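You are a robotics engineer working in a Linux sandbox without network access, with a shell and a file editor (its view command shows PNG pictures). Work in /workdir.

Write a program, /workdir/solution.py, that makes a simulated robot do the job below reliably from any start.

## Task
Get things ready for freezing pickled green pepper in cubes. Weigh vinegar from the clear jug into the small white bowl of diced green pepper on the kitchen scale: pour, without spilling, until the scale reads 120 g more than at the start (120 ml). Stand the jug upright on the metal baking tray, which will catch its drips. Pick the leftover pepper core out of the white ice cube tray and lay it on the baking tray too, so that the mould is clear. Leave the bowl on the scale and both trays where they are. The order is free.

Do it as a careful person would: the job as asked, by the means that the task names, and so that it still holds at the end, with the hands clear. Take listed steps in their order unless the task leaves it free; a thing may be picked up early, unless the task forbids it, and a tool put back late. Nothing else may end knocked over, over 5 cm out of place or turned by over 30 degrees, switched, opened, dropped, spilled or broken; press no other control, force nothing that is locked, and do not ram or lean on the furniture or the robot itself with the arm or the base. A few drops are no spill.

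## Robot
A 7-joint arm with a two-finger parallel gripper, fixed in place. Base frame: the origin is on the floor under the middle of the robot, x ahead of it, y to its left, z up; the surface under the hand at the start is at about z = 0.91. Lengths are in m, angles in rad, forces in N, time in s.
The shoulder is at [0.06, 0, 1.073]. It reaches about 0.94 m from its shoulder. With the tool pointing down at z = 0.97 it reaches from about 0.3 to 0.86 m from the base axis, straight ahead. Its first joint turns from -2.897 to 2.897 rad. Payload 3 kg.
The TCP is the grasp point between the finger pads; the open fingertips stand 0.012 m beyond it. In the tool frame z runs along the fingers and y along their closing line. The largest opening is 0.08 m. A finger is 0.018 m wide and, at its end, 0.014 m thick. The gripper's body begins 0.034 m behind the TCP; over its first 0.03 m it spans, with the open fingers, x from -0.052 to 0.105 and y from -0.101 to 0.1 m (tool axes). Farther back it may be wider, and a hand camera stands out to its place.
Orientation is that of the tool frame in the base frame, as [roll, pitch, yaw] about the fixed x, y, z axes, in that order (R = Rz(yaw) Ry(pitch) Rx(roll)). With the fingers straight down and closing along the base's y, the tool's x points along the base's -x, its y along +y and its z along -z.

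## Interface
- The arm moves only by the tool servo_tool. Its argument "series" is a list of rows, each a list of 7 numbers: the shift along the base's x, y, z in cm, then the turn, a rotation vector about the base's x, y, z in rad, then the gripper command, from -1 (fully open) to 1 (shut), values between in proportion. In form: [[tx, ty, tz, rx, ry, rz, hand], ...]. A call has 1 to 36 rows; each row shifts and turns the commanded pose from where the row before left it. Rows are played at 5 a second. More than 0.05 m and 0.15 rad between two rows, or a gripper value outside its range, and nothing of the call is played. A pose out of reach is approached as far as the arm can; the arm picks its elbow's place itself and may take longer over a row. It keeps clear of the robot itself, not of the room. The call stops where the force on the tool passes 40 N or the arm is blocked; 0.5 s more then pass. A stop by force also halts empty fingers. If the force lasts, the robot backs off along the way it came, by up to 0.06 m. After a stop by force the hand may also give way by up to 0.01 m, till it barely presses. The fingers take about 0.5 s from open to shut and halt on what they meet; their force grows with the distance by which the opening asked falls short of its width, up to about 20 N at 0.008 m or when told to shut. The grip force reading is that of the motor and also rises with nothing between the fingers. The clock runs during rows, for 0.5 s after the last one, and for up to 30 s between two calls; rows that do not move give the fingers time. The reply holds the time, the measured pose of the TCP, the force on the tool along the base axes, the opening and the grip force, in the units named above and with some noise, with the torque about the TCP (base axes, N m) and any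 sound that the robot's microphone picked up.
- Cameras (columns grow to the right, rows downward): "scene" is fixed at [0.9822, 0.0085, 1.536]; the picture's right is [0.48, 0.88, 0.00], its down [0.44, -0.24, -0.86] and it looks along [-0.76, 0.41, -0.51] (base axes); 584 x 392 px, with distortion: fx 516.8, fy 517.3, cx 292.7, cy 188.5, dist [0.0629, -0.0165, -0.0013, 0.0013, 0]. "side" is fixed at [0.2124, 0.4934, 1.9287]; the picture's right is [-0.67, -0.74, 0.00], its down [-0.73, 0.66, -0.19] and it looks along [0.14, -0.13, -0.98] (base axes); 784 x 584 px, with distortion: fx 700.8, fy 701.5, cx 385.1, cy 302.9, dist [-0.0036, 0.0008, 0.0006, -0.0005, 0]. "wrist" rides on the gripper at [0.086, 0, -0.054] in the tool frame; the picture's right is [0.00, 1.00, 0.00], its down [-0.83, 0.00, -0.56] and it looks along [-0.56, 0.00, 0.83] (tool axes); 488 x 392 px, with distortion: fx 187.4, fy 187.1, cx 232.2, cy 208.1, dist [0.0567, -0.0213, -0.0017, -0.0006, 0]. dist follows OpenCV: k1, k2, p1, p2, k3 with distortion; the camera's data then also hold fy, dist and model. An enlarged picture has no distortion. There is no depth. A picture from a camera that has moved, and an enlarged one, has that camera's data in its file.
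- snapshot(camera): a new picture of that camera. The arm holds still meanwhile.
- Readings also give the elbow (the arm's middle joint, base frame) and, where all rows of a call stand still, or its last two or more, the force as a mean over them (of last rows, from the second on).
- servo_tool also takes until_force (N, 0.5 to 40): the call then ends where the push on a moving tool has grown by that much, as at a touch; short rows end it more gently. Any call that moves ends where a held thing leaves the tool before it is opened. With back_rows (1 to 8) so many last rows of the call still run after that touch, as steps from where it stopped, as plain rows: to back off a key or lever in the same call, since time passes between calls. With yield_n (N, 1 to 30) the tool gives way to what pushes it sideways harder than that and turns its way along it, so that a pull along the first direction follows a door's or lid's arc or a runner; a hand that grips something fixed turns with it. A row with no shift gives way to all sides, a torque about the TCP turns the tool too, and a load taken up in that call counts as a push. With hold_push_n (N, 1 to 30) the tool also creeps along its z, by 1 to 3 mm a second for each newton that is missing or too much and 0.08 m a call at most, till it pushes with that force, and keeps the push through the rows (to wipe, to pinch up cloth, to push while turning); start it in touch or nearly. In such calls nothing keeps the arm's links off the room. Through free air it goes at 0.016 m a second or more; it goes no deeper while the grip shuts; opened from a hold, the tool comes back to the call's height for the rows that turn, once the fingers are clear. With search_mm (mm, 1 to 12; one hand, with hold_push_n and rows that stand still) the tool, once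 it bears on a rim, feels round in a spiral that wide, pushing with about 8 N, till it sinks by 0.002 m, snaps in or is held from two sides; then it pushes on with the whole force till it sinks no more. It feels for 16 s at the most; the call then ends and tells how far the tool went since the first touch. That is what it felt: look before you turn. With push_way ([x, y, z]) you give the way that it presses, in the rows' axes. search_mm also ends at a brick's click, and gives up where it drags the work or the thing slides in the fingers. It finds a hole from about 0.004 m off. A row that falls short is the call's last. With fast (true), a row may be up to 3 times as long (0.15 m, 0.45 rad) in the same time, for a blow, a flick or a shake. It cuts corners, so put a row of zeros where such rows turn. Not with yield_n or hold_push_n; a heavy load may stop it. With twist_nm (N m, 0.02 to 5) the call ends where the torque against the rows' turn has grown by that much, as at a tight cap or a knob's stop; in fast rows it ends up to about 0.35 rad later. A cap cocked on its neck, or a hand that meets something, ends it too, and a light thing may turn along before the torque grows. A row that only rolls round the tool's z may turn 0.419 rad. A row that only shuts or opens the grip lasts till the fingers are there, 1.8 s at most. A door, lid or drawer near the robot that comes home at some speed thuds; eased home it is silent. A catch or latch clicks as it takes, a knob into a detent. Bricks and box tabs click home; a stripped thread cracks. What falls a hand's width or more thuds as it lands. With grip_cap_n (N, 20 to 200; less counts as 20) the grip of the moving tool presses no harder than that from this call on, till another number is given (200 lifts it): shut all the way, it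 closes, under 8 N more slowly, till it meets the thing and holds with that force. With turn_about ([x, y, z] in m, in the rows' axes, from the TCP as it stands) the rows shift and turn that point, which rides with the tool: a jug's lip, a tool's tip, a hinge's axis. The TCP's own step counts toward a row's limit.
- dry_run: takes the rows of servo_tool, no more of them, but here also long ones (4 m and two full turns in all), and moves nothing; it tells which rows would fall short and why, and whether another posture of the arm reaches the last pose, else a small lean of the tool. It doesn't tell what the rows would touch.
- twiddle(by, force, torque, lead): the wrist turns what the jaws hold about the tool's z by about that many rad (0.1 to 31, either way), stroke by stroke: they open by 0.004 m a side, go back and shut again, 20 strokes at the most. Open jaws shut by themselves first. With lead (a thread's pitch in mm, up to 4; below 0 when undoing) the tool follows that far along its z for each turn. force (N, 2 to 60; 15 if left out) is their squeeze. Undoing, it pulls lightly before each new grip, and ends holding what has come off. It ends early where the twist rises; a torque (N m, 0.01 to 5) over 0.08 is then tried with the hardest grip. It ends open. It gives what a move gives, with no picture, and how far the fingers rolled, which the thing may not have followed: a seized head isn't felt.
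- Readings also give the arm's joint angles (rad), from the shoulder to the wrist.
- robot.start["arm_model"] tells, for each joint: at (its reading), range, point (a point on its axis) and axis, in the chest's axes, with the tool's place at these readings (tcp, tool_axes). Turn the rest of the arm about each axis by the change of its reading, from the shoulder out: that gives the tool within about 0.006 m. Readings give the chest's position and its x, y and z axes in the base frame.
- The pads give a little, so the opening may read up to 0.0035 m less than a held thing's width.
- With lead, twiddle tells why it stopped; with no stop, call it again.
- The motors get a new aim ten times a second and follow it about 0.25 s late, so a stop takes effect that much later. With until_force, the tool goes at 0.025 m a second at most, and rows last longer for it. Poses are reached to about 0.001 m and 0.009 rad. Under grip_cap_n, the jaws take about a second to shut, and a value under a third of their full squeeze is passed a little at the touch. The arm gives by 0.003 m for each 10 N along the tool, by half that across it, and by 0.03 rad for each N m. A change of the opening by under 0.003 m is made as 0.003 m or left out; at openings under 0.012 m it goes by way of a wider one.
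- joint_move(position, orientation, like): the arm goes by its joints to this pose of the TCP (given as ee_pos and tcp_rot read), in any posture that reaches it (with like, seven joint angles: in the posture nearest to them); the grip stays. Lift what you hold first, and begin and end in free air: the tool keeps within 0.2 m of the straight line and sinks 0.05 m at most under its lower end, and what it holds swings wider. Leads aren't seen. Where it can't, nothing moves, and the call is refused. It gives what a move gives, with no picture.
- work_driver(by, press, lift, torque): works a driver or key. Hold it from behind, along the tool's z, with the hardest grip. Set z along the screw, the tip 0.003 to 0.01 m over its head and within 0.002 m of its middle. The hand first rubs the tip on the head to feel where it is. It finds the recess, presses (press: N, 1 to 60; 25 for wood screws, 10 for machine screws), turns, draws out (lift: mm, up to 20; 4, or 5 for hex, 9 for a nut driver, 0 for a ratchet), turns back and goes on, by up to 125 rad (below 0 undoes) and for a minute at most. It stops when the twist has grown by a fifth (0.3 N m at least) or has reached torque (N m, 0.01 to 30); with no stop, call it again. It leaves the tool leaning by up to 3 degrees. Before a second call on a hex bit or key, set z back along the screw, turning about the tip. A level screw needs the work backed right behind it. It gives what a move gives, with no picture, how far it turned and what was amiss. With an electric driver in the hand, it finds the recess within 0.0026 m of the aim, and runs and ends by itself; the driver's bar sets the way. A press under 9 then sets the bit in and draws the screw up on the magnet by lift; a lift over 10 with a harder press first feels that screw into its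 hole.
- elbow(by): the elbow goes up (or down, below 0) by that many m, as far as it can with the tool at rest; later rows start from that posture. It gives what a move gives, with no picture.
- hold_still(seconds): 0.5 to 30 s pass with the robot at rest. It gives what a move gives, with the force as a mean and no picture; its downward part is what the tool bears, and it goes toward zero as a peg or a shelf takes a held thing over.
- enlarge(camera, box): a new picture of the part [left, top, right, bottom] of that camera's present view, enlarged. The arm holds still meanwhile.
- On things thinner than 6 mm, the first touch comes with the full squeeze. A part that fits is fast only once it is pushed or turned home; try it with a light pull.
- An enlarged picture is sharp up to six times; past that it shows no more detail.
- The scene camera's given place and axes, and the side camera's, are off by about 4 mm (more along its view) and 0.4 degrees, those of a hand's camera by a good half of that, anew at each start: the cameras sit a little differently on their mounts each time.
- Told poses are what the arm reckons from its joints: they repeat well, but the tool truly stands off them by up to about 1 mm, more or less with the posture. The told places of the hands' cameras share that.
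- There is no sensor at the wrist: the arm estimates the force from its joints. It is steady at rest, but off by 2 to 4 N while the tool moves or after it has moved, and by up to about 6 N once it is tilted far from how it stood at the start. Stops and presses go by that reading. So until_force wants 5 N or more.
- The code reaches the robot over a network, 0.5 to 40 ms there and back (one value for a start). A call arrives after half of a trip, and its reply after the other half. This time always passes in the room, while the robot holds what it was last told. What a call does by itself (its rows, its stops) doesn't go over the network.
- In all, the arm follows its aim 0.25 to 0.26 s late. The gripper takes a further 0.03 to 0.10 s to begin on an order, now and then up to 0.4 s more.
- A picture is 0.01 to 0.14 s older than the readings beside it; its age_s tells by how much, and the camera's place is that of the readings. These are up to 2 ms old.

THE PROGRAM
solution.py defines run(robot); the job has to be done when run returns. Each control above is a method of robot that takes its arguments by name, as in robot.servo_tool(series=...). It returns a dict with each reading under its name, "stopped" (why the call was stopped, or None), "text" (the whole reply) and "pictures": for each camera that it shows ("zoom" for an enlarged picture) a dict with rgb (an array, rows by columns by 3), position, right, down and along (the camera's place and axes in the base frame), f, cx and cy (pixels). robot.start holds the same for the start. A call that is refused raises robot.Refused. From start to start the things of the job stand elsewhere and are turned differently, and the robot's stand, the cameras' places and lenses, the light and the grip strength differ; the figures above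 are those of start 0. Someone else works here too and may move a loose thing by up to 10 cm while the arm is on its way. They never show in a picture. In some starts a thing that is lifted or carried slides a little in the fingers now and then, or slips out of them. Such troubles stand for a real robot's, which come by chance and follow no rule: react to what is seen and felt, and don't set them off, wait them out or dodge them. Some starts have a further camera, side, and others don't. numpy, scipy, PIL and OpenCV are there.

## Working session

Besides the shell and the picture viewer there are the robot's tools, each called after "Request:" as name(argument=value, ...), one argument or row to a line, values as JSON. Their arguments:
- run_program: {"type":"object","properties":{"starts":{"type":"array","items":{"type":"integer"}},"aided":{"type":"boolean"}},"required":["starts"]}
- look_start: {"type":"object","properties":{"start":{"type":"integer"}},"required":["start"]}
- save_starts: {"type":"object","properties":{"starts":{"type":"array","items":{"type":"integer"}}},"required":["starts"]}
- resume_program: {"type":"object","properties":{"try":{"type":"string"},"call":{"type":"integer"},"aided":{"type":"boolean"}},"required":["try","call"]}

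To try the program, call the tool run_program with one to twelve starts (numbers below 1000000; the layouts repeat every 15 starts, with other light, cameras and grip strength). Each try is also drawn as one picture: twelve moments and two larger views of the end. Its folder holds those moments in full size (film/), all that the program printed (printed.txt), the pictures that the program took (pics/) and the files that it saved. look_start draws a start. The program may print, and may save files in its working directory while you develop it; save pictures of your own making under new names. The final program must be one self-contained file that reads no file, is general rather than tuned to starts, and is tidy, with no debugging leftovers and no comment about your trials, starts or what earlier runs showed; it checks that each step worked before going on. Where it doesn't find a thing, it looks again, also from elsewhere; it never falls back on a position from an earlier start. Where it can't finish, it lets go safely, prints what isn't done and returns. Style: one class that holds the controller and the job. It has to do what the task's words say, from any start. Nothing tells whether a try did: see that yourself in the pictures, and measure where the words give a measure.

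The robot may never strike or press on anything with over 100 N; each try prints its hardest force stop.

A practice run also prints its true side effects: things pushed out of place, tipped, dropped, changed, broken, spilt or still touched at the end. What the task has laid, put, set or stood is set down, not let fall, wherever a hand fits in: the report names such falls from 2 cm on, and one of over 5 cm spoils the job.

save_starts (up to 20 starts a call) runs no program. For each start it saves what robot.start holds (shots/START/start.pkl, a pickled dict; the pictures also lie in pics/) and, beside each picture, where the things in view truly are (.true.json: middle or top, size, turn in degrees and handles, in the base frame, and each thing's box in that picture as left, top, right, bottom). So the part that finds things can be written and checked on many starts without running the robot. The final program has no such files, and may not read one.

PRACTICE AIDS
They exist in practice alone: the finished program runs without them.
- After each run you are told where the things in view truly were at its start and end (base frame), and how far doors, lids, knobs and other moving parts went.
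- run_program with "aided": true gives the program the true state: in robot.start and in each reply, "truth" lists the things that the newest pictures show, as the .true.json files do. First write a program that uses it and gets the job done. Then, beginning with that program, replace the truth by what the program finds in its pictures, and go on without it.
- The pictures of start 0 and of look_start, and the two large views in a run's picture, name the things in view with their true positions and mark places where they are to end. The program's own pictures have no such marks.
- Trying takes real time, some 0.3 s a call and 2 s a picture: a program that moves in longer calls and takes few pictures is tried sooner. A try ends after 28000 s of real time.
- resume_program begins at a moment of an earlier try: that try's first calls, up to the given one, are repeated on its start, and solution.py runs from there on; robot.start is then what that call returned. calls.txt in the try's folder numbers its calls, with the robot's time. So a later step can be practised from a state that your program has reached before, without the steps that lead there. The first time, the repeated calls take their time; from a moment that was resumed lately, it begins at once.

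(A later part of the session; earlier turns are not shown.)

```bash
        """Across the arm and along the display, so that the jug does not hide it."""
        return unit(self.places["bowl"] - 0.11j * self.headings["scale"] - self.shoulder) * spin(80)

    def staging_place(self):
        return self.places["bowl"] + self.pouring_heading() * (-0.25 + 0.11j)

    def lift_jug(self):
        """Lifts the jug, which pivots in the light grip, and lets it settle at a pitch that suits pouring."""
        position, axes = self.pose()
        lip = self.places["jug"] + self.headings["jug"] * LIP[0]
        nearest = min(abs(self.places.get(name, lip + 1) - lip) for name in ("bowl", "bottle"))
        ahead = np.clip(nearest - 0.08, 0, 0.05 if self.floor_at(self.places["jug"]) else 0.025)
        self.hold[0] = 35
        self.move(position + axes @ [ahead, 0, 0.035], speed=0.025)
        self.move(position + axes @ [ahead, 0, 0.075], speed=0.02)
        self.move(point(plan(self.pose()[0]), CARRY_JUG), speed=0.06)
        stage, heading = point(self.staging_place(), CARRY_JUG), self.pouring_heading()
        self.move(stage, speed=0.08)
        self.swing(stage, heading)
        lean = 32
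        self.hold[0] += lean
        for _ in range(4):
            self.move(stage, frame(heading, -lean), turn_speed=0.2)
            if self.measure_hold(self.hold[0], 18) and self.hold[0] > 66:
                self.fresh_hold = self.hold.copy()
                self.set_opening(0, grip_cap_n=200)
                return
            more = np.clip(71 - self.hold[0], 3, 12)
            lean, self.hold[0] = lean + more, self.hold[0] + more
        raise RuntimeError("the jug does not hang as it should")

    def pouring_pose(self, pitch):
        """The pose, at a pitch of the hand, with the lip over the bowl and the jug's belly clear of its rim."""
        heading, tilt = self.pouring_heading(), np.radians(pitch + self.hold[0])
        axes = frame(heading, pitch, -10)
        lip = point(self.places["bowl"] - 0.015 * heading, BOWL_RIM + 0.02 + 0.045 / np.tan(min(tilt, 1.4)))
        return lip - self.jug_offset(LIP, axes), axes

    def come_to_bowl(self):
        self.find_again("bowl")
        self.pitch = 45 - self.hold[0]
        position, axes = self.pouring_pose(self.pitch)
        self.move(point(plan(self.pose()[0]), position[2] - COUNTER), axes, 0.08, 0.2)
        self.move(position, speed=0.08)
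        self.check_hold()
        self.find_again("bowl")
        self.pitch = self.brink - 5 - self.hold[0]
        self.aim = self.pouring_pose(self.pitch)
        self.move(*self.aim, 0.08, 0.2)

    def tilt_by(self, degrees):
        """Tilts the jug about its lip, from the last aim so that the noise of the readings stays out of the flow."""
        self.pitch += degrees
        (start, start_axes), self.aim = self.aim, self.pouring_pose(self.pitch)
        self.play(self.steps(self.aim[0] - start, Rotation.from_matrix(self.aim[1] @ start_axes.T).as_rotvec(), 0.1, 0.4))

    def pour_portion(self):
        """Pours most of what is missing, or the last of it, steering the flow by the display."""
        first, clock, flow = self.grams, self.state["clock"], 0.0
        reserve = 24 if self.goal - first > 35 else 0.5
        for count in range(1, 80):
            missing = self.goal - self.grams
            if missing <= reserve + 0.6 * flow or self.pitch + self.hold[0] > 100:
                break
            wanted = np.clip(missing / 5, 1.2, 8)
            flowing = self.grams > first + 1
            self.tilt_by(max(0.045 * wanted + 0.1 * (wanted - flow), -1) if flowing else np.clip(missing / 50, 0.3, 2))
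            grams = self.read_scale()
            if grams is None:
                break
            flow += 0.45 * ((grams - self.grams) / (self.state["clock"] - clock) - flow)
            self.grams, clock = grams, self.state["clock"]
            if flowing:
                self.brink = self.pitch + self.hold[0]
            if count % 8 == 0 and missing > 40:
                self.check_hold()

    def pour(self):
        """Pours in portions, since the scale reads true only once the vinegar has come to rest."""
        self.come_to_bowl()
        for _ in range(8):
            self.pour_portion()
            self.tilt_by(-5)
            self.settle()
            if self.grams >= self.goal - 1:
                return
            if self.pitch + self.hold[0] > 94:
                break
            self.check_hold()
            self.tilt_by(4)
        raise RuntimeError("too little vinegar came out")

    def stand_jug(self):
        """Carries the jug to the tray, sets the front of its base down and draws it upright over that edge."""
        position, axes = self.pose()
        heading = plan(axes[:, 1]) / 1j
        tilt = np.degrees(np.arcsin(-axes[2, 0])) + self.hold[0]
        if tilt > 48:
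            self.move(*self.pouring_pose(45 - self.hold[0]), 0.1, 0.4)
        heading, lean = unit(heading), max(self.hold[0] - 34, 0)
        axes = frame(heading, -lean)
        level = max(self.pose()[0][2] - COUNTER, CARRY_JUG)
        self.move(point(plan(self.pose()[0]), level), speed=0.06)
        self.move(point(self.staging_place(), level), speed=0.08)
        self.move(None, axes, turn_speed=0.25)
        self.find_again("tray")
        spot = self.tray_spot(-0.06, self.places.get("core", self.shoulder))
        toe = point(spot + TOE[0] * heading, TRAY_FLOOR)
        ahead = axes @ frame(pitch=lean)[:, 0] * 0.015
        self.move(toe + ahead + 0.05 * UP - self.jug_offset(TOE, axes), speed=0.08)
        self.set_opening(0, grip_cap_n=20)
        self.measure_hold(self.hold[0], 12)
        tilt, path = self.hold[0] - lean, []
        for share in np.linspace(1, 0, 19):
            self.hold[0] = lean + share * tilt
            path.append(toe + share * ahead + (0.005 * share - 0.001) * UP - self.jug_offset(TOE, axes))
        self.move(path[0], speed=0.04)
        self.play([self.row(shift) for shift in np.diff(path, axis=0)])
        self.places["jug"], self.headings["jug"] = spot, heading
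        self.set_opening(0.06)
        self.held = None
        self.move(self.pose()[0] + 0.07 * axes[:, 2], speed=0.08)
        self.rise()

    def jug_is_on_tray(self):
        self.locate("jug")
        self.update("tray")
        return self.lies_on("tray", self.places["jug"], 0.175, 0.085)

    def weigh_vinegar(self):
        self.hover(self.places["scale"] - 0.1 * self.headings["scale"])
        self.find_again("scale")
        self.settle()
        self.goal = self.goal or self.grams + AMOUNT
        thirsty = self.grams < self.goal - 2
        if thirsty or not self.jug_is_on_tray():
            self.grip_jug()
            self.lift_jug()
            if thirsty:
                self.pour()
            self.stand_jug()
            if not self.jug_is_on_tray():
                raise RuntimeError("the jug stands off the tray")

    # The job

    def let_go(self):
        """Sets down whatever the hand still holds, and draws the hand back."""
        if self.held == "jug" and self.holds_something():
            try:
                self.stand_jug()
            except RuntimeError:
                self.move(point(self.staging_place(), CARRY_JUG), speed=0.05, until_force=10)
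                self.release_here(HANDLE[2])
        elif self.held == "core" and self.holds_something():
            self.release_here(0.016)
        self.held = None
        self.set_opening(max(self.opening, 0.045))
        self.rise()

    def attempt(self, step, tries):
        """Runs a step till it works; returns its last trouble if it never does."""
        for _ in range(tries):
            try:
                step()
                return None
            except (RuntimeError, self.robot.Refused) as error:
                trouble = error
            try:
                self.let_go()
            except (RuntimeError, self.robot.Refused):
                pass
        return trouble

    def run(self):
        trouble = self.attempt(self.survey, 1)
        if trouble:
            print(f"Nothing is done: {trouble}.")
            return
        trouble = self.attempt(self.clear_mould, 6)
        if trouble:
            print(f"Not done: the core is not laid on the baking tray ({trouble}).")
        trouble = self.attempt(self.weigh_vinegar, 6)
        if trouble:
            print(f"Not done: weighing the vinegar and standing the jug on the baking tray ({trouble}).")
        if self.goal:
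            print(f"The scale reads {self.grams - self.goal + AMOUNT} g more than at the start.")


def run(robot):
    Job(robot).run()
'''
open('sol.py','w').write(s)
E
cat > t_off.py <<'E'
from logs import *
import sol,sys,time
from sol import *
class Fake(Job):
    def __init__(s,e):
        s.e=e; T=e['T']; cx=lambda t: complex(*t['centre'][:2]); hd=lambda t: np.exp(1j*np.radians(t['yaw']))
        b=T['small white bowl']; f=hd(b)*-1j; t=T['tray']
        s.places=dict(scale=cx(b)-0.02*f,bowl=cx(b),mould=cx(b)+f*(-0.3+0.059j),tray=complex(*t['top'][:2])); s.headings=dict(scale=f,mould=f,tray=hd(t)); s.it=iter(e['pics'][::-1])
    def snapshot(s,c): return next(s.it)
if __name__=='__main__':
  for e in load(sys.argv[1]):
    if 'tray' not in e['T']: continue
    j=Fake(e); t0=time.time()
    if e['kind']=='bottle':
        j.find_bottle(); print(e['id'],'bottle',np.round((j.places.get('bottle',9)-e['true'])/j.headings['scale'],3),'%.1f'%(time.time()-t0))
    if e['kind']=='core':
        t=e['T']['red pepper core']; c=complex(*t['centre'][:2]); h=spin(t['yaw']); r=j.find_core(e['pics'][0],c+0.02,0.2)
        print(e['id'],'core',r and (np.round(1000*(r[0]-c)/h),round(np.angle((r[1]/h)**2,deg=True)/2)),'%.1f'%(time.time()-t0))
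    if e['kind']=='find' and e['name']=='jug' and len(e['pics'])==2:
        c,d=e['true']; M=j.matches('jug',e['pics'][::-1],j.middle(),0.45); print(e['id'],'jug wide',[(round(m[0],2),int(1000*abs(m[1]-c))) for m in M[:5]],'%.1f'%(time.time()-t0))
E
python3 t_off.py '01[34]_start*' | sort -k2,2 -s | sed 's/np.float64//g;s/np.complex128//g'
```

```text
013_0:3 bottle (0.015+0.074j) 0.1
013_14:3 bottle (-0.008-0.024j) 0.1
014_2:3 bottle (0.005+0.005j) 0.1
014_3:3 bottle (-0.007-0.016j) 0.1
014_4:3 bottle (0.008+0.012j) 0.1
014_5:3 bottle (-0.013+0.032j) 0.1
014_6:3 bottle (0.007+0.014j) 0.1
014_7:3 bottle (-0.002-0.031j) 0.1
013_0:11 core ((1+3j), -10) 0.0
013_0:12 core ((3+1j), -4) 0.0
013_0:14 core ((-0-3j), 0) 0.0
013_14:11 core ((-1+4j), -10) 0.0
013_14:12 core ((-0+2j), -2) 0.0
013_14:14 core ((-3+4j), -2) 0.0
014_2:11 core ((6+2j), -10) 0.0
014_2:12 core ((4+1j), -6) 0.0
014_2:14 core ((4+2j), 0) 0.0
014_3:11 core ((2-4j), -10) 0.0
014_3:12 core ((-3j), -12) 0.0
014_3:14 core ((2-3j), 1) 0.0
014_4:11 core ((2+1j), -11) 0.0
014_4:12 core ((3+0j), 3) 0.0
014_4:14 core ((2-0j), 0) 0.0
014_5:11 core ((3-1j), -10) 0.0
014_5:12 core ((1-1j), -9) 0.0
014_5:14 core ((1-1j), 0) 0.0
014_6:11 core ((1-0j), -10) 0.0
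014_6:12 core ((-1-0j), -3) 0.0
014_6:14 core ((1-1j), 0) 0.0
014_7:11 core ((7-0j), -11) 0.0
014_7:12 core ((5-2j), -4) 0.0
014_7:14 core ((5+0j), -1) 0.0
013_0:4 jug wide [((0.4), 1), ((0.36), 0), ((0.22), 269), ((0.2), 273), ((0.17), 270)] 0.4
013_14:4 jug wide [((0.46), 1), ((0.28), 4), ((0.21), 36), ((0.19), 235), ((0.17), 197)] 0.4
014_2:4 jug wide [((0.44), 10), ((0.3), 297), ((0.26), 247), ((0.26), 15), ((0.21), 286)] 0.4
014_3:4 jug wide [((0.41), 0), ((0.25), 354), ((0.23), 3), ((0.21), 358), ((0.21), 156)] 0.4
014_4:4 jug wide [((0.4), 7), ((0.34), 370), ((0.25), 137), ((0.24), 140), ((0.21), 137)] 0.4
014_5:4 jug wide [((0.6), 1), ((0.3), 4), ((0.2), 344), ((0.2), 252), ((0.2), 106)] 0.4
014_6:4 jug wide [((0.43), 1), ((0.21), 270), ((0.2), 266), ((0.2), 326), ((0.19), 1)] 0.3
014_7:4 jug wide [((0.42), 2), ((0.22), 2), ((0.19), 259), ((0.18), 119), ((0.18), 293)] 0.4
```

```bash
cd /workdir && ls -la && wc sol.py
```

```text
total 248
drwxr-xr-x  7 agent agent  4096 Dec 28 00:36 .
drwxr-xr-x 22 root  root   4096 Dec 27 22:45 ..
-rw-r--r--  1 agent agent  4435 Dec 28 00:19 aid.py
-rw-r--r--  1 agent agent  4435 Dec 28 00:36 aid_v1.py
-rw-r--r--  1 agent agent  2423 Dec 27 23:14 base.py
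-rw-r--r--  1 agent agent  2214 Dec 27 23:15 dev.py
-rw-r--r--  1 agent agent  2606 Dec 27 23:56 exp.py
-rw-r--r--  1 agent agent  4216 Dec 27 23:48 exp_full.py
-rw-r--r--  1 agent agent   991 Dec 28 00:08 glyphs.py
-rw-r--r--  1 agent agent   794 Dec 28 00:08 glyphs2.py
-rw-r--r--  1 agent agent  1908 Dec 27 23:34 ik.py
-rw-r--r--  1 agent agent   238 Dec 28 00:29 logs.py
-rw-r--r--  1 agent agent   792 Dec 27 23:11 mont.py
-rw-r--r--  1 agent agent   515 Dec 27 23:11 ov.py
-rw-r--r--  1 agent agent  1025 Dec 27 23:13 ov2.py
-rw-r--r--  1 agent agent  2649 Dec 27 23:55 per.py
-rw-r--r--  1 agent agent  6625 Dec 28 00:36 per2.py
drwxr-xr-x  2 agent agent  4096 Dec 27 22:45 pics
drwxr-xr-x 20 agent agent  4096 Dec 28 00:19 runs
drwxr-xr-x 62 agent agent  4096 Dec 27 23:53 shots
-rw-r--r--  1 agent agent  1251 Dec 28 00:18 simpour.py
-rw-r--r--  1 agent agent 45410 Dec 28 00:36 sol.py
-rw-r--r--  1 agent agent 24352 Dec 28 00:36 sol_v1.py
-rw-r--r--  1 agent agent 28787 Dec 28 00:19 solution.py
drwxr-xr-x  3 agent agent  4096 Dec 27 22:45 start0
-rw-r--r--  1 agent agent  1056 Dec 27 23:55 t_coarse.py
-rw-r--r--  1 agent agent   924 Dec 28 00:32 t_fine.py
-rw-r--r--  1 agent agent  1495 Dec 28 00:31 t_hold.py
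-rw-r--r--  1 agent agent   280 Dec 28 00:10 t_ocr.py
-rw-r--r--  1 agent agent  1307 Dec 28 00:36 t_off.py
-rw-r--r--  1 agent agent  1899 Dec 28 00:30 t_tune.py
-rw-r--r--  1 agent agent  1306 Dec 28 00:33 t_wide.py
drwxr-xr-x  2 agent agent  4096 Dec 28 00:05 v
  918  5075 45410 sol.py
```

```bash
cd /workdir && sed -n 1,420p sol.py | cut -c1-220
```

```text
"""Moves the pepper core to the baking tray, weighs vinegar into the bowl and stands the jug on the tray.

Places on the counter are complex numbers x + iy, headings are complex numbers of length 1, and heights
count from the counter. The hand's axes are the tool's turned over: z is up when the fingers point down.
"""
import cv2
import numpy as np
from scipy import fft, ndimage
from scipy.spatial.transform import Rotation

AMOUNT = 120
COUNTER = 0.91
UP = np.array([0.0, 0.0, 1.0])

# Heights of the things, and of the hand on its ways.
TRAY_FLOOR, SCALE_TOP, MOULD_TOP, BOWL_RIM = 0.004, 0.018, 0.032, 0.084
CARRY_CORE, OVER_JUG, CARRY_JUG, TRAVEL, OVERVIEW = 0.068, 0.2, 0.232, 0.28, 0.39
# The display's place on the scale, whose heading points away from the reader.
DISPLAY = -0.085
# Points of the jug, from the middle of its base, with x toward the spout.
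HANDLE = np.array([-0.094, 0.0, 0.116])
LIP = np.array([0.073, 0.0, 0.143])
TOE = np.array([0.051, 0.0, 0.0])

# The display's characters, 0 to 9 and g.
FONT = """
...--... ...--... ...--... ...--... ....---. .------. ...--... .------. ...--... ...--... ..---.--
.-###+-. ..+##-.. .-####-. .+####-. ...-##+. .######. .-+###-. +######- .+####-. .-###+-. .+###+#+
.##-+#+. .+###-.. -##++##. -##++##. ...+##+. -##----. .+#++##. -++++##- -##--##- -##-+#+. -#+..##+
-#+..+#- -+-+#-.. -+-..##- -+-..##- ..-#+#+. -#+..... -#+..--. ....-#+. -#+..+#- +#+..##- +#-..-#+
-#+..+#- ...+#-.. ....-##. ....-##. .-#+-#+. -#++++-. -#+-+-.. ....+#-. -##--##. +#-..+#- +#-..-#+
+#-..+#- ...+#-.. ...-+#+. ..-##+-. .+#.-#+. -######. +#####+. ...-#+.. .-####-. -#+.-##- +#-..+#+
+#-..+#- ...+#-.. ..-##+.. ..-++#+. -#-.-#+. ---..+#- +#+..##- ...##... -##--#+. .+#####- -#+..##+
-#+..+#- ...+#-.. .-##-... .....+#- ##+++#++ .....+#+ -#+..+#- ..-#+... +#-..+#- ..---+#- .+###+#-
-#+..##. ...+#-.. .##-.... +#-..+#- ++++###+ -+-..+#- -#+..+#- ..+#-... +#-..+#- ---..##. ..--.-#-
.+#++#+. .++##++- +##++++- -##++##. ....-#-. -##++##. .+#++##. ..##.... -##--##. -##++#+. -++..+#-
..+##+.. -+++###- ++#####- .-+##+-. ....-#-. .-+##+-. ..+##+-. ..++.... .-###+-. .-###+.. .+####+.
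........ ........ ........ ........ ........ ........ ........ ........ ........ ........ ...--...
"""
GLYPHS = [
    cv2.resize(np.float32([[".-+#".index(mark) for mark in row] for row in FONT.split()[k::11]]),
               (24, 36), interpolation=cv2.INTER_CUBIC)
    for k in range(11)
]


def point(place, height):
    """The point that stands so high over a place."""
    return np.stack(np.broadcast_arrays(np.real(place), np.imag(place), COUNTER + height), -1)


def plan(vector):
    """A point or direction as seen from above."""
    return vector[..., 0] + 1j * vector[..., 1]


def unit(direction):
    return direction / np.abs(direction)


def spin(degrees):
    return np.exp(1j * np.radians(degrees))


def frame(heading=1, pitch=0.0, roll=0.0):
    """Axes whose x points along the heading and dips by the pitch (degrees)."""
    return Rotation.from_euler("ZXY", [np.angle(heading, deg=True), roll, pitch], degrees=True).as_matrix()


def square(centre, half, step, heading=1):
    """The places of a square grid, by rows and columns."""
    ticks = np.arange(-round(half / step), round(half / step) + 1) * step
    return centre + heading * (ticks[None] + 1j * ticks[:, None])


def combinations(*choices):
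    return np.stack(np.meshgrid(*choices, indexing="ij"), -1).reshape(-1, len(choices))


def circle(radius, centre=0):
    return centre + radius * spin(np.linspace(-180, 180, 121))


def rounded(length, width, radius, centre=0):
    arc = radius * spin(np.linspace(0, 90, 16))
    corner = complex(length / 2 - radius, width / 2 - radius)
    line = np.r_[corner + arc, -corner.conjugate() + 1j * arc, -corner - arc, corner.conjugate() - 1j * arc]
    return centre + np.r_[line, line[0]]


def trace(lines, height, gap=0.003):
    """Level lines cut into short segments: an array of (start or end, segment, xyz)."""
    segments = []
    for line in lines:
        run = np.r_[0, np.cumsum(np.abs(np.diff(line)))]
        even = np.interp(np.linspace(0, run[-1], int(run[-1] / gap) + 2), run, line)
        segments.append([even[:-1], even[1:]])
    return point(np.hstack(segments), height - COUNTER)


# Each thing's edges, level by level; the turn (degrees) after which it looks the same; the least fit that counts.
JUG_RIM = trace([circle(0.0586 + 0.0125 * np.exp(-(np.linspace(-180, 180, 121) / 19) ** 2))], 0.144)
JUG_HANDLE = trace([np.array([-0.062, -0.096, -0.096, -0.062]) + 0.0112j * np.array([1, 1, -1, -1])], 0.127, 0.0015)
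CELLS = [rounded(0.0285, 0.038, 0.002, complex(0.0352 * k, y)) for k in range(-3, 4) for y in (-0.022, 0.022)]
SHAPES = {
    "jug": ([JUG_RIM, JUG_HANDLE], 360, 0.33),
    "bowl": ([trace([circle(0.079)], BOWL_RIM)], 1, 0.4),
    "scale": ([trace([rounded(0.22, 0.17, 0.02)], SCALE_TOP, 0.005),
               trace([rounded(0.024, 0.06, 0, DISPLAY), circle(0.009, DISPLAY - 0.055j)], SCALE_TOP),
               trace([circle(0.079, 0.02)], BOWL_RIM)], 360, 0.45),
    "mould": ([trace([rounded(0.27, 0.105, 0.013)], MOULD_TOP, 0.002), trace(CELLS, MOULD_TOP, 0.005)], 180, 0.4),
    "tray": ([trace([rounded(0.298, 0.208, 0.022)], 0.018),
              trace([rounded(0.265, 0.175, 0.012)], TRAY_FLOOR, 0.006)], 180, 0.5),
}


def project(picture, points):
    offset = points - picture["position"]
    depth = np.maximum(offset @ picture["along"], 1e-3)
    x, y = offset @ picture["right"] / depth, offset @ picture["down"] / depth
    k1, k2, p1, p2, _ = picture.get("dist", np.zeros(5))
    r = np.minimum(x * x + y * y, 2.8)
    gain = 1 + k1 * r + k2 * r * r
    x, y = x * gain + 2 * p1 * x * y + p2 * (r + 2 * x * x), y * gain + p1 * (r + 2 * y * y) + 2 * p2 * x * y
    return np.stack([picture["cx"] + picture["f"] * x, picture["cy"] + picture.get("fy", picture["f"]) * y], -1)


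def pixels_per_metre(picture, target):
    return picture["f"] / np.linalg.norm(target - picture["position"])


def top_view(picture, places, height):
    """The picture laid on a level grid of places, and which of them it shows."""
    points = point(places, height)
    pixels = project(picture, points).astype(np.float32)
    seen = (pixels > 1).all(-1) & (pixels < np.subtract(picture["rgb"].shape[1::-1], 2)).all(-1)
    cell = abs(places[0, 1] - places[0, 0]) * pixels_per_metre(picture, points.mean((0, 1)))
    smooth = cv2.GaussianBlur(picture["rgb"].astype(np.float32), (0, 0), max(0.3, 0.4 * cell))
    return cv2.remap(smooth, pixels, None, cv2.INTER_LINEAR, borderMode=cv2.BORDER_REPLICATE), seen


def is_red(rgb):
    return rgb[..., 0] > 2 * rgb[..., 1:].max(-1) + 8


def is_green(rgb):
    return (rgb[..., 1] > 1.1 * rgb[..., 0] + 3) & (rgb[..., 1] > 1.4 * rgb[..., 2] + 3)


def edge_field(rgb, blur, spread, faint=None):
    """The direction of the edge at each pixel as a doubled angle, fading out below a faint contrast."""
    down, right = np.gradient(cv2.GaussianBlur(np.log(rgb.mean(-1, dtype=np.float32) + 20), (0, 0), blur))
    along = 1j * right - down
    faint = faint or 0.7 * np.median(np.abs(along)) + 1e-5
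    return ndimage.gaussian_filter(along ** 2 / (np.abs(along) ** 2 + faint ** 2), spread)


def edge_gauge(picture, target, tolerance):
    """A function that rates segments near a target: 1 on an edge of the picture, 0 where they are out of view."""
    scale = pixels_per_metre(picture, target)
    field = edge_field(picture["rgb"], max(0.8, 0.0004 * scale), max(0.8, tolerance * scale))

    def rate(segments):
        start, end = np.moveaxis(plan(project(picture, segments)), -2, 0)
        middle = (start + end) / 2
        edges = ndimage.map_coordinates(field, [middle.imag, middle.real], order=1)
        return (edges * unit(end - start + 1e-9).conj() ** 2).real

    return rate


def overall_fit(ratings):
    """One figure for a whole outline, in which its weaker half counts most."""
    seen = ratings[ratings != 0]
    if len(seen) < 0.55 * len(ratings):
        return 0.0
    weaker = np.sort(ndimage.uniform_filter1d(seen, 9))[:len(seen) // 2]
    return (seen.mean() + weaker.mean()) / 2 * np.sqrt(len(seen) / len(ratings))


def climb(rate, outline_at, start, steps):
    """Improves the figures that place an outline, in ever finer steps."""
    best, moves = np.array(start, float), combinations(*[(0, -step, step) for step in steps])
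    for fraction in (1, 0.5, 0.25):
        for _ in range(8):
            choice = rate(outline_at(best + fraction * moves)).mean(-1).argmax()
            best = best + fraction * moves[choice]
            if choice == 0:
                break
    return best


def scan(pictures, parts, near, reach, headings):
    """Rough (x, y, yaw) of the best matches of an outline around a place, by correlating top views."""
    step = 0.003 if reach < 0.2 else 0.005
    margin = int(max(np.abs(plan(part)).max() for part in parts) / step) + 2
    places = square(near, reach + margin * step, step)
    size, inner = (fft.next_fast_len(len(places)),) * 2, (slice(margin, -margin),) * 2
    spectra = []
    for part in parts:
        views = [top_view(picture, places, part[0, 0, 2]) for picture in pictures]
        spectra.append(fft.fft2(sum(edge_field(view, 0.7, 0.6, 0.025) * seen for view, seen in views), size))
    maps = []
    for heading in headings:
        total = 0
        for part, spectrum in zip(parts, spectra):
            start, end = plan(part) * heading / step
            pattern = np.zeros(size, np.complex64)
            cells = np.round([start.imag, start.real]).astype(int)
            np.add.at(pattern, tuple(cells), unit(end - start) ** 2)
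            total = total + spectrum * fft.fft2(pattern).conj()
        maps.append(fft.ifft2(total).real[inner])
    maps, found = np.array(maps), []
    best = maps.max(0)
    peaks = np.argwhere(best == ndimage.maximum_filter(best, 7))
    for row, column in peaks[np.argsort(-best[tuple(peaks.T)])[:8]]:
        place = places[inner][row, column]
        by_heading = maps[:, max(row - 1, 0):row + 2, max(column - 1, 0):column + 2].max((1, 2))
        tops = np.flatnonzero(by_heading == ndimage.maximum_filter1d(by_heading, 5, mode="wrap"))
        found += [(place.real, place.imag, np.angle(headings[k])) for k in tops[np.argsort(-by_heading[tops])[:2]]]
    return found


class Job:
    """The arm's controller and the steps of the job. A step that fails raises RuntimeError."""

    def __init__(self, robot):
        self.robot = robot
        self.state = robot.start
        self.cameras = dict(robot.start["pictures"])
        self.shoulder = plan(np.array(robot.start["chest position"])) + 0.06
        self.wrist_range = robot.start["arm_model"]["range"][6]
        position, axes = self.pose()
        wrist = self.cameras["wrist"]
        self.mount = {key: wrist[key] @ axes for key in ("right", "down", "along")}
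        self.mount["position"] = (wrist["position"] - position) @ axes
        self.opening = 0.08
        self.places, self.headings = {}, {}
        self.held = None
        # How the jug hangs in the hand: its pitch (degrees), and how far its handle is ahead, above and beside.
        self.hold = np.zeros(4)
        self.fresh_hold = np.zeros(4)
        self.goal = self.grams = None
        self.brink = 55.0

    # Moving the arm

    def pose(self):
        axes = Rotation.from_euler("xyz", self.state["tcp_rot"]).as_matrix() * [1, -1, -1]
        return np.array(self.state["ee_pos"]), axes

    def row(self, shift=(0, 0, 0), turn=(0, 0, 0)):
        return [*(100 * float(x) for x in shift), *(float(x) for x in turn), float(1 - self.opening / 0.04)]

    def steps(self, shift, turn, speed, turn_speed):
        count = int(5 * max(np.linalg.norm(shift) / speed, np.linalg.norm(turn) / turn_speed)) + 1
        return [self.row(shift / count, turn / count)] * count

    def play(self, rows, **options):
        for first in range(0, len(rows), 36):
            self.state = self.robot.servo_tool(series=rows[first:first + 36], **options)
            if self.state["stopped"] and "until_force" in options:
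                return
            if self.state["stopped"]:
                raise RuntimeError(self.state["stopped"])

    def move(self, position=None, axes=None, speed=0.2, turn_speed=0.6, **options):
        """Goes straight to a pose, at no more than so many m and rad a second."""
        start, start_axes = self.pose()
        shift = np.zeros(3) if position is None else position - start
        turn = np.zeros(3) if axes is None else Rotation.from_matrix(axes @ start_axes.T).as_rotvec()
        if np.linalg.norm(shift) > 0.001 or np.linalg.norm(turn) > 0.01:
            self.play(self.steps(shift, turn, speed, turn_speed), **options)

    def descend(self, place, height):
        """Feels its way down around a thing, and must get all the way."""
        self.move(point(place, height), until_force=10)
        if np.linalg.norm(self.pose()[0] - point(place, height)) > 0.004:
            raise RuntimeError("something is in the fingers' way")

    def set_opening(self, opening, **options):
        self.opening = opening
        self.state = self.robot.servo_tool(series=[self.row()] * 2, **options)

    def wrist_angle(self, place, heading):
        """About where the last joint stands when the upright hand has this place and heading."""
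        middle = np.mean(self.wrist_range)
        return middle + np.angle((self.shoulder - place) / heading * np.exp(-1j * middle))

    def swing_angle(self, place, heading):
        """The turn about the vertical that leads to a heading without running the last joint into its stop."""
        start, axes = self.pose()
        bearing = np.angle((place - self.shoulder) / (plan(start) - self.shoulder))
        rough = self.state["joint angles"][6] - self.wrist_angle(place, heading) + bearing
        return rough + np.angle(heading / plan(axes[:, 0]) * np.exp(-1j * rough))

    def swing(self, position, heading, speed=0.2):
        self.play(self.steps(position - self.pose()[0], UP * self.swing_angle(plan(position), heading), speed, 0.7))

    def drawn_in(self, place):
        """The nearest place that the upright hand reaches with ease."""
        return self.shoulder + unit(place - self.shoulder) * np.clip(abs(place - self.shoulder), 0.3, 0.68)

    def sheltered(self, place):
        """The nearest place where the hand can turn without reaching past the scale, to where walls may be."""
        local = (self.drawn_in(place) - self.places["scale"]) / self.headings["scale"]
        return self.places["scale"] + self.headings["scale"] * complex(min(local.real, -0.02), min(local.imag, 0))

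    def rise(self):
        """Brings the empty hand up to travelling height, fingers down."""
        position, axes = self.pose()
        if position[2] < COUNTER + OVER_JUG - 0.02:
            self.move(point(plan(position), OVER_JUG - 0.01))
        if position[2] < COUNTER + TRAVEL - 0.005 or axes[2, 2] < 0.999:
            self.move(point(self.drawn_in(plan(position)), TRAVEL), frame(plan(axes[:, 0])))

    def travel(self, place, heading, height):
        """Takes the empty hand over the top of everything to above a place."""
        self.rise()
        level = max(height, TRAVEL)
        if abs(self.swing_angle(place, heading)) > 0.2:
            self.move(point(self.sheltered(plan(self.pose()[0])), level))
            self.swing(point(self.sheltered(place), level), heading)
        self.move(point(self.drawn_in(place), level), frame(heading))
        self.move(point(place, height), frame(heading))

    def has_room(self, place, heading):
        """Whether the upright hand, working low at this place, stays off its joint stops, the wall and the bottle."""
        low, high = self.wrist_range
        corners = place + heading * np.array([-0.052 - 0.1j, -0.052 + 0.1j, 0.11 - 0.1j, 0.11 + 0.1j])
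        bottle = (self.places.get("bottle", place + 1) - place) / heading
        return (low + 0.25 < self.wrist_angle(place, heading) < high - 0.25
                and ((corners - self.places["scale"]) / self.headings["scale"]).real.max() < 0.135
                and np.hypot(max(abs(bottle.real - 0.034) - 0.086, 0), max(abs(bottle.imag) - 0.1, 0)) > 0.042)

    def reaches(self, place, heading, *heights):
        """Whether the upright hand gets to each of these heights over a place."""
        shifts = np.diff([self.pose()[0], *(point(place, height) for height in heights)], axis=0)
        rows = [self.row(shifts[0], UP * self.swing_angle(place, heading)), *map(self.row, shifts[1:])]
        return self.robot.dry_run(series=rows)["text"].startswith("every row is in reach")

    # Looking

    def snapshot(self, camera):
        return self.robot.snapshot(camera=camera)["pictures"][camera]

    def enlarge(self, camera, points):
        """An enlarged picture that spans the points, or the whole view if they lie outside it."""
        view = dict(self.cameras[camera])
        if camera == "wrist":
            position, axes = self.pose()
            view.update({key: axes @ vector for key, vector in self.mount.items()})
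            view["position"] += position
        pixels = np.clip(project(view, points).reshape(-1, 2), 0, view["rgb"].shape[1::-1])
        low, high = pixels.min(0), pixels.max(0)
        if (high - low).min() < 12:
            return self.snapshot(camera)
        return self.robot.enlarge(camera=camera, box=[int(x) for x in (*low, *high)])["pictures"]["zoom"]

    def close_up(self, camera, place, height, radius):
        return self.enlarge(camera, point(circle(radius, place), height))

    def lies_on(self, name, place, length, width):
        local = (place - self.places[name]) / self.headings[name]
        return abs(local.real) < length / 2 and abs(local.imag) < width / 2

    def floor_at(self, place):
        if self.lies_on("mould", place, 0.27, 0.105):
            return MOULD_TOP
        return TRAY_FLOOR if self.lies_on("tray", place, 0.3, 0.21) else 0.0

    def matches(self, name, pictures, near, reach, heading=None):
        """The (fit, place, heading) at which a thing's outline may lie, the best first."""
        parts, period, _ = SHAPES[name]
        if name == "jug":
            parts = [part + UP * min(self.floor_at(near), TRAY_FLOOR) for part in parts]
        outline = np.hstack(parts)
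        headings = spin(np.arange(0, period, 5)) if heading is None else heading * spin(np.arange(-10, 11, 5))

        def outline_at(poses):
            x, y, yaw = poses.T[..., None, None]
            return point(x + 1j * y + plan(outline) * np.exp(1j * yaw), outline[..., 2])

        target = point(near, outline[0, 0, 2])
        gauges = [[edge_gauge(picture, target, tolerance) for tolerance in (0.002, 0.0006)] for picture in pictures]
        found = []
        for start in scan(pictures, parts, near, reach, headings):
            fits = []
            for rough, fine in gauges:
                pose = climb(rough, outline_at, start, (0.003, 0.003, 0.04))
                pose = climb(fine, outline_at, pose, (0.001, 0.001, 0.015))
                fits.append(overall_fit(fine(outline_at(pose[None]))[0]))
            place = complex(*pose[:2])
            if name != "jug" or abs(place - self.places["scale"]) > 0.1:
                found.append((np.mean(fits), place, np.exp(1j * pose[2])))
        return sorted(found, key=lambda match: -match[0])

    def accept(self, name, matches):
        """Notes the best match as the thing's place, if it fits well enough."""
        fit, place, heading = max(matches, key=lambda match: match[0], default=(0, 0, 0))
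        if fit > SHAPES[name][2]:
            self.places[name], self.headings[name] = place, heading
        return fit > SHAPES[name][2]

    def update(self, name, camera="wrist", reach=0.12, heading=None):
        """Looks for a thing around the place where it was last seen; tells whether it is there."""
        outline, place = np.hstack(SHAPES[name][0]), self.places[name]
        picture = self.close_up(camera, place, outline[0, 0, 2], np.abs(plan(outline)).max() + 0.7 * reach)
        return self.accept(name, self.matches(name, [picture], place, reach, heading))

    def find_again(self, name):
        """Finds a thing anew without moving the arm, with whichever camera shows it."""
        if not any(self.update(name, camera) for camera in self.camera_order()):
            raise RuntimeError(f"no camera shows the {name}")

    def camera_order(self):
        return sorted(self.cameras, key=lambda camera: camera != "wrist")

    def hover(self, place, height=TRAVEL):
        """Holds the open hand so that its camera looks down at a place from the robot's side."""
```

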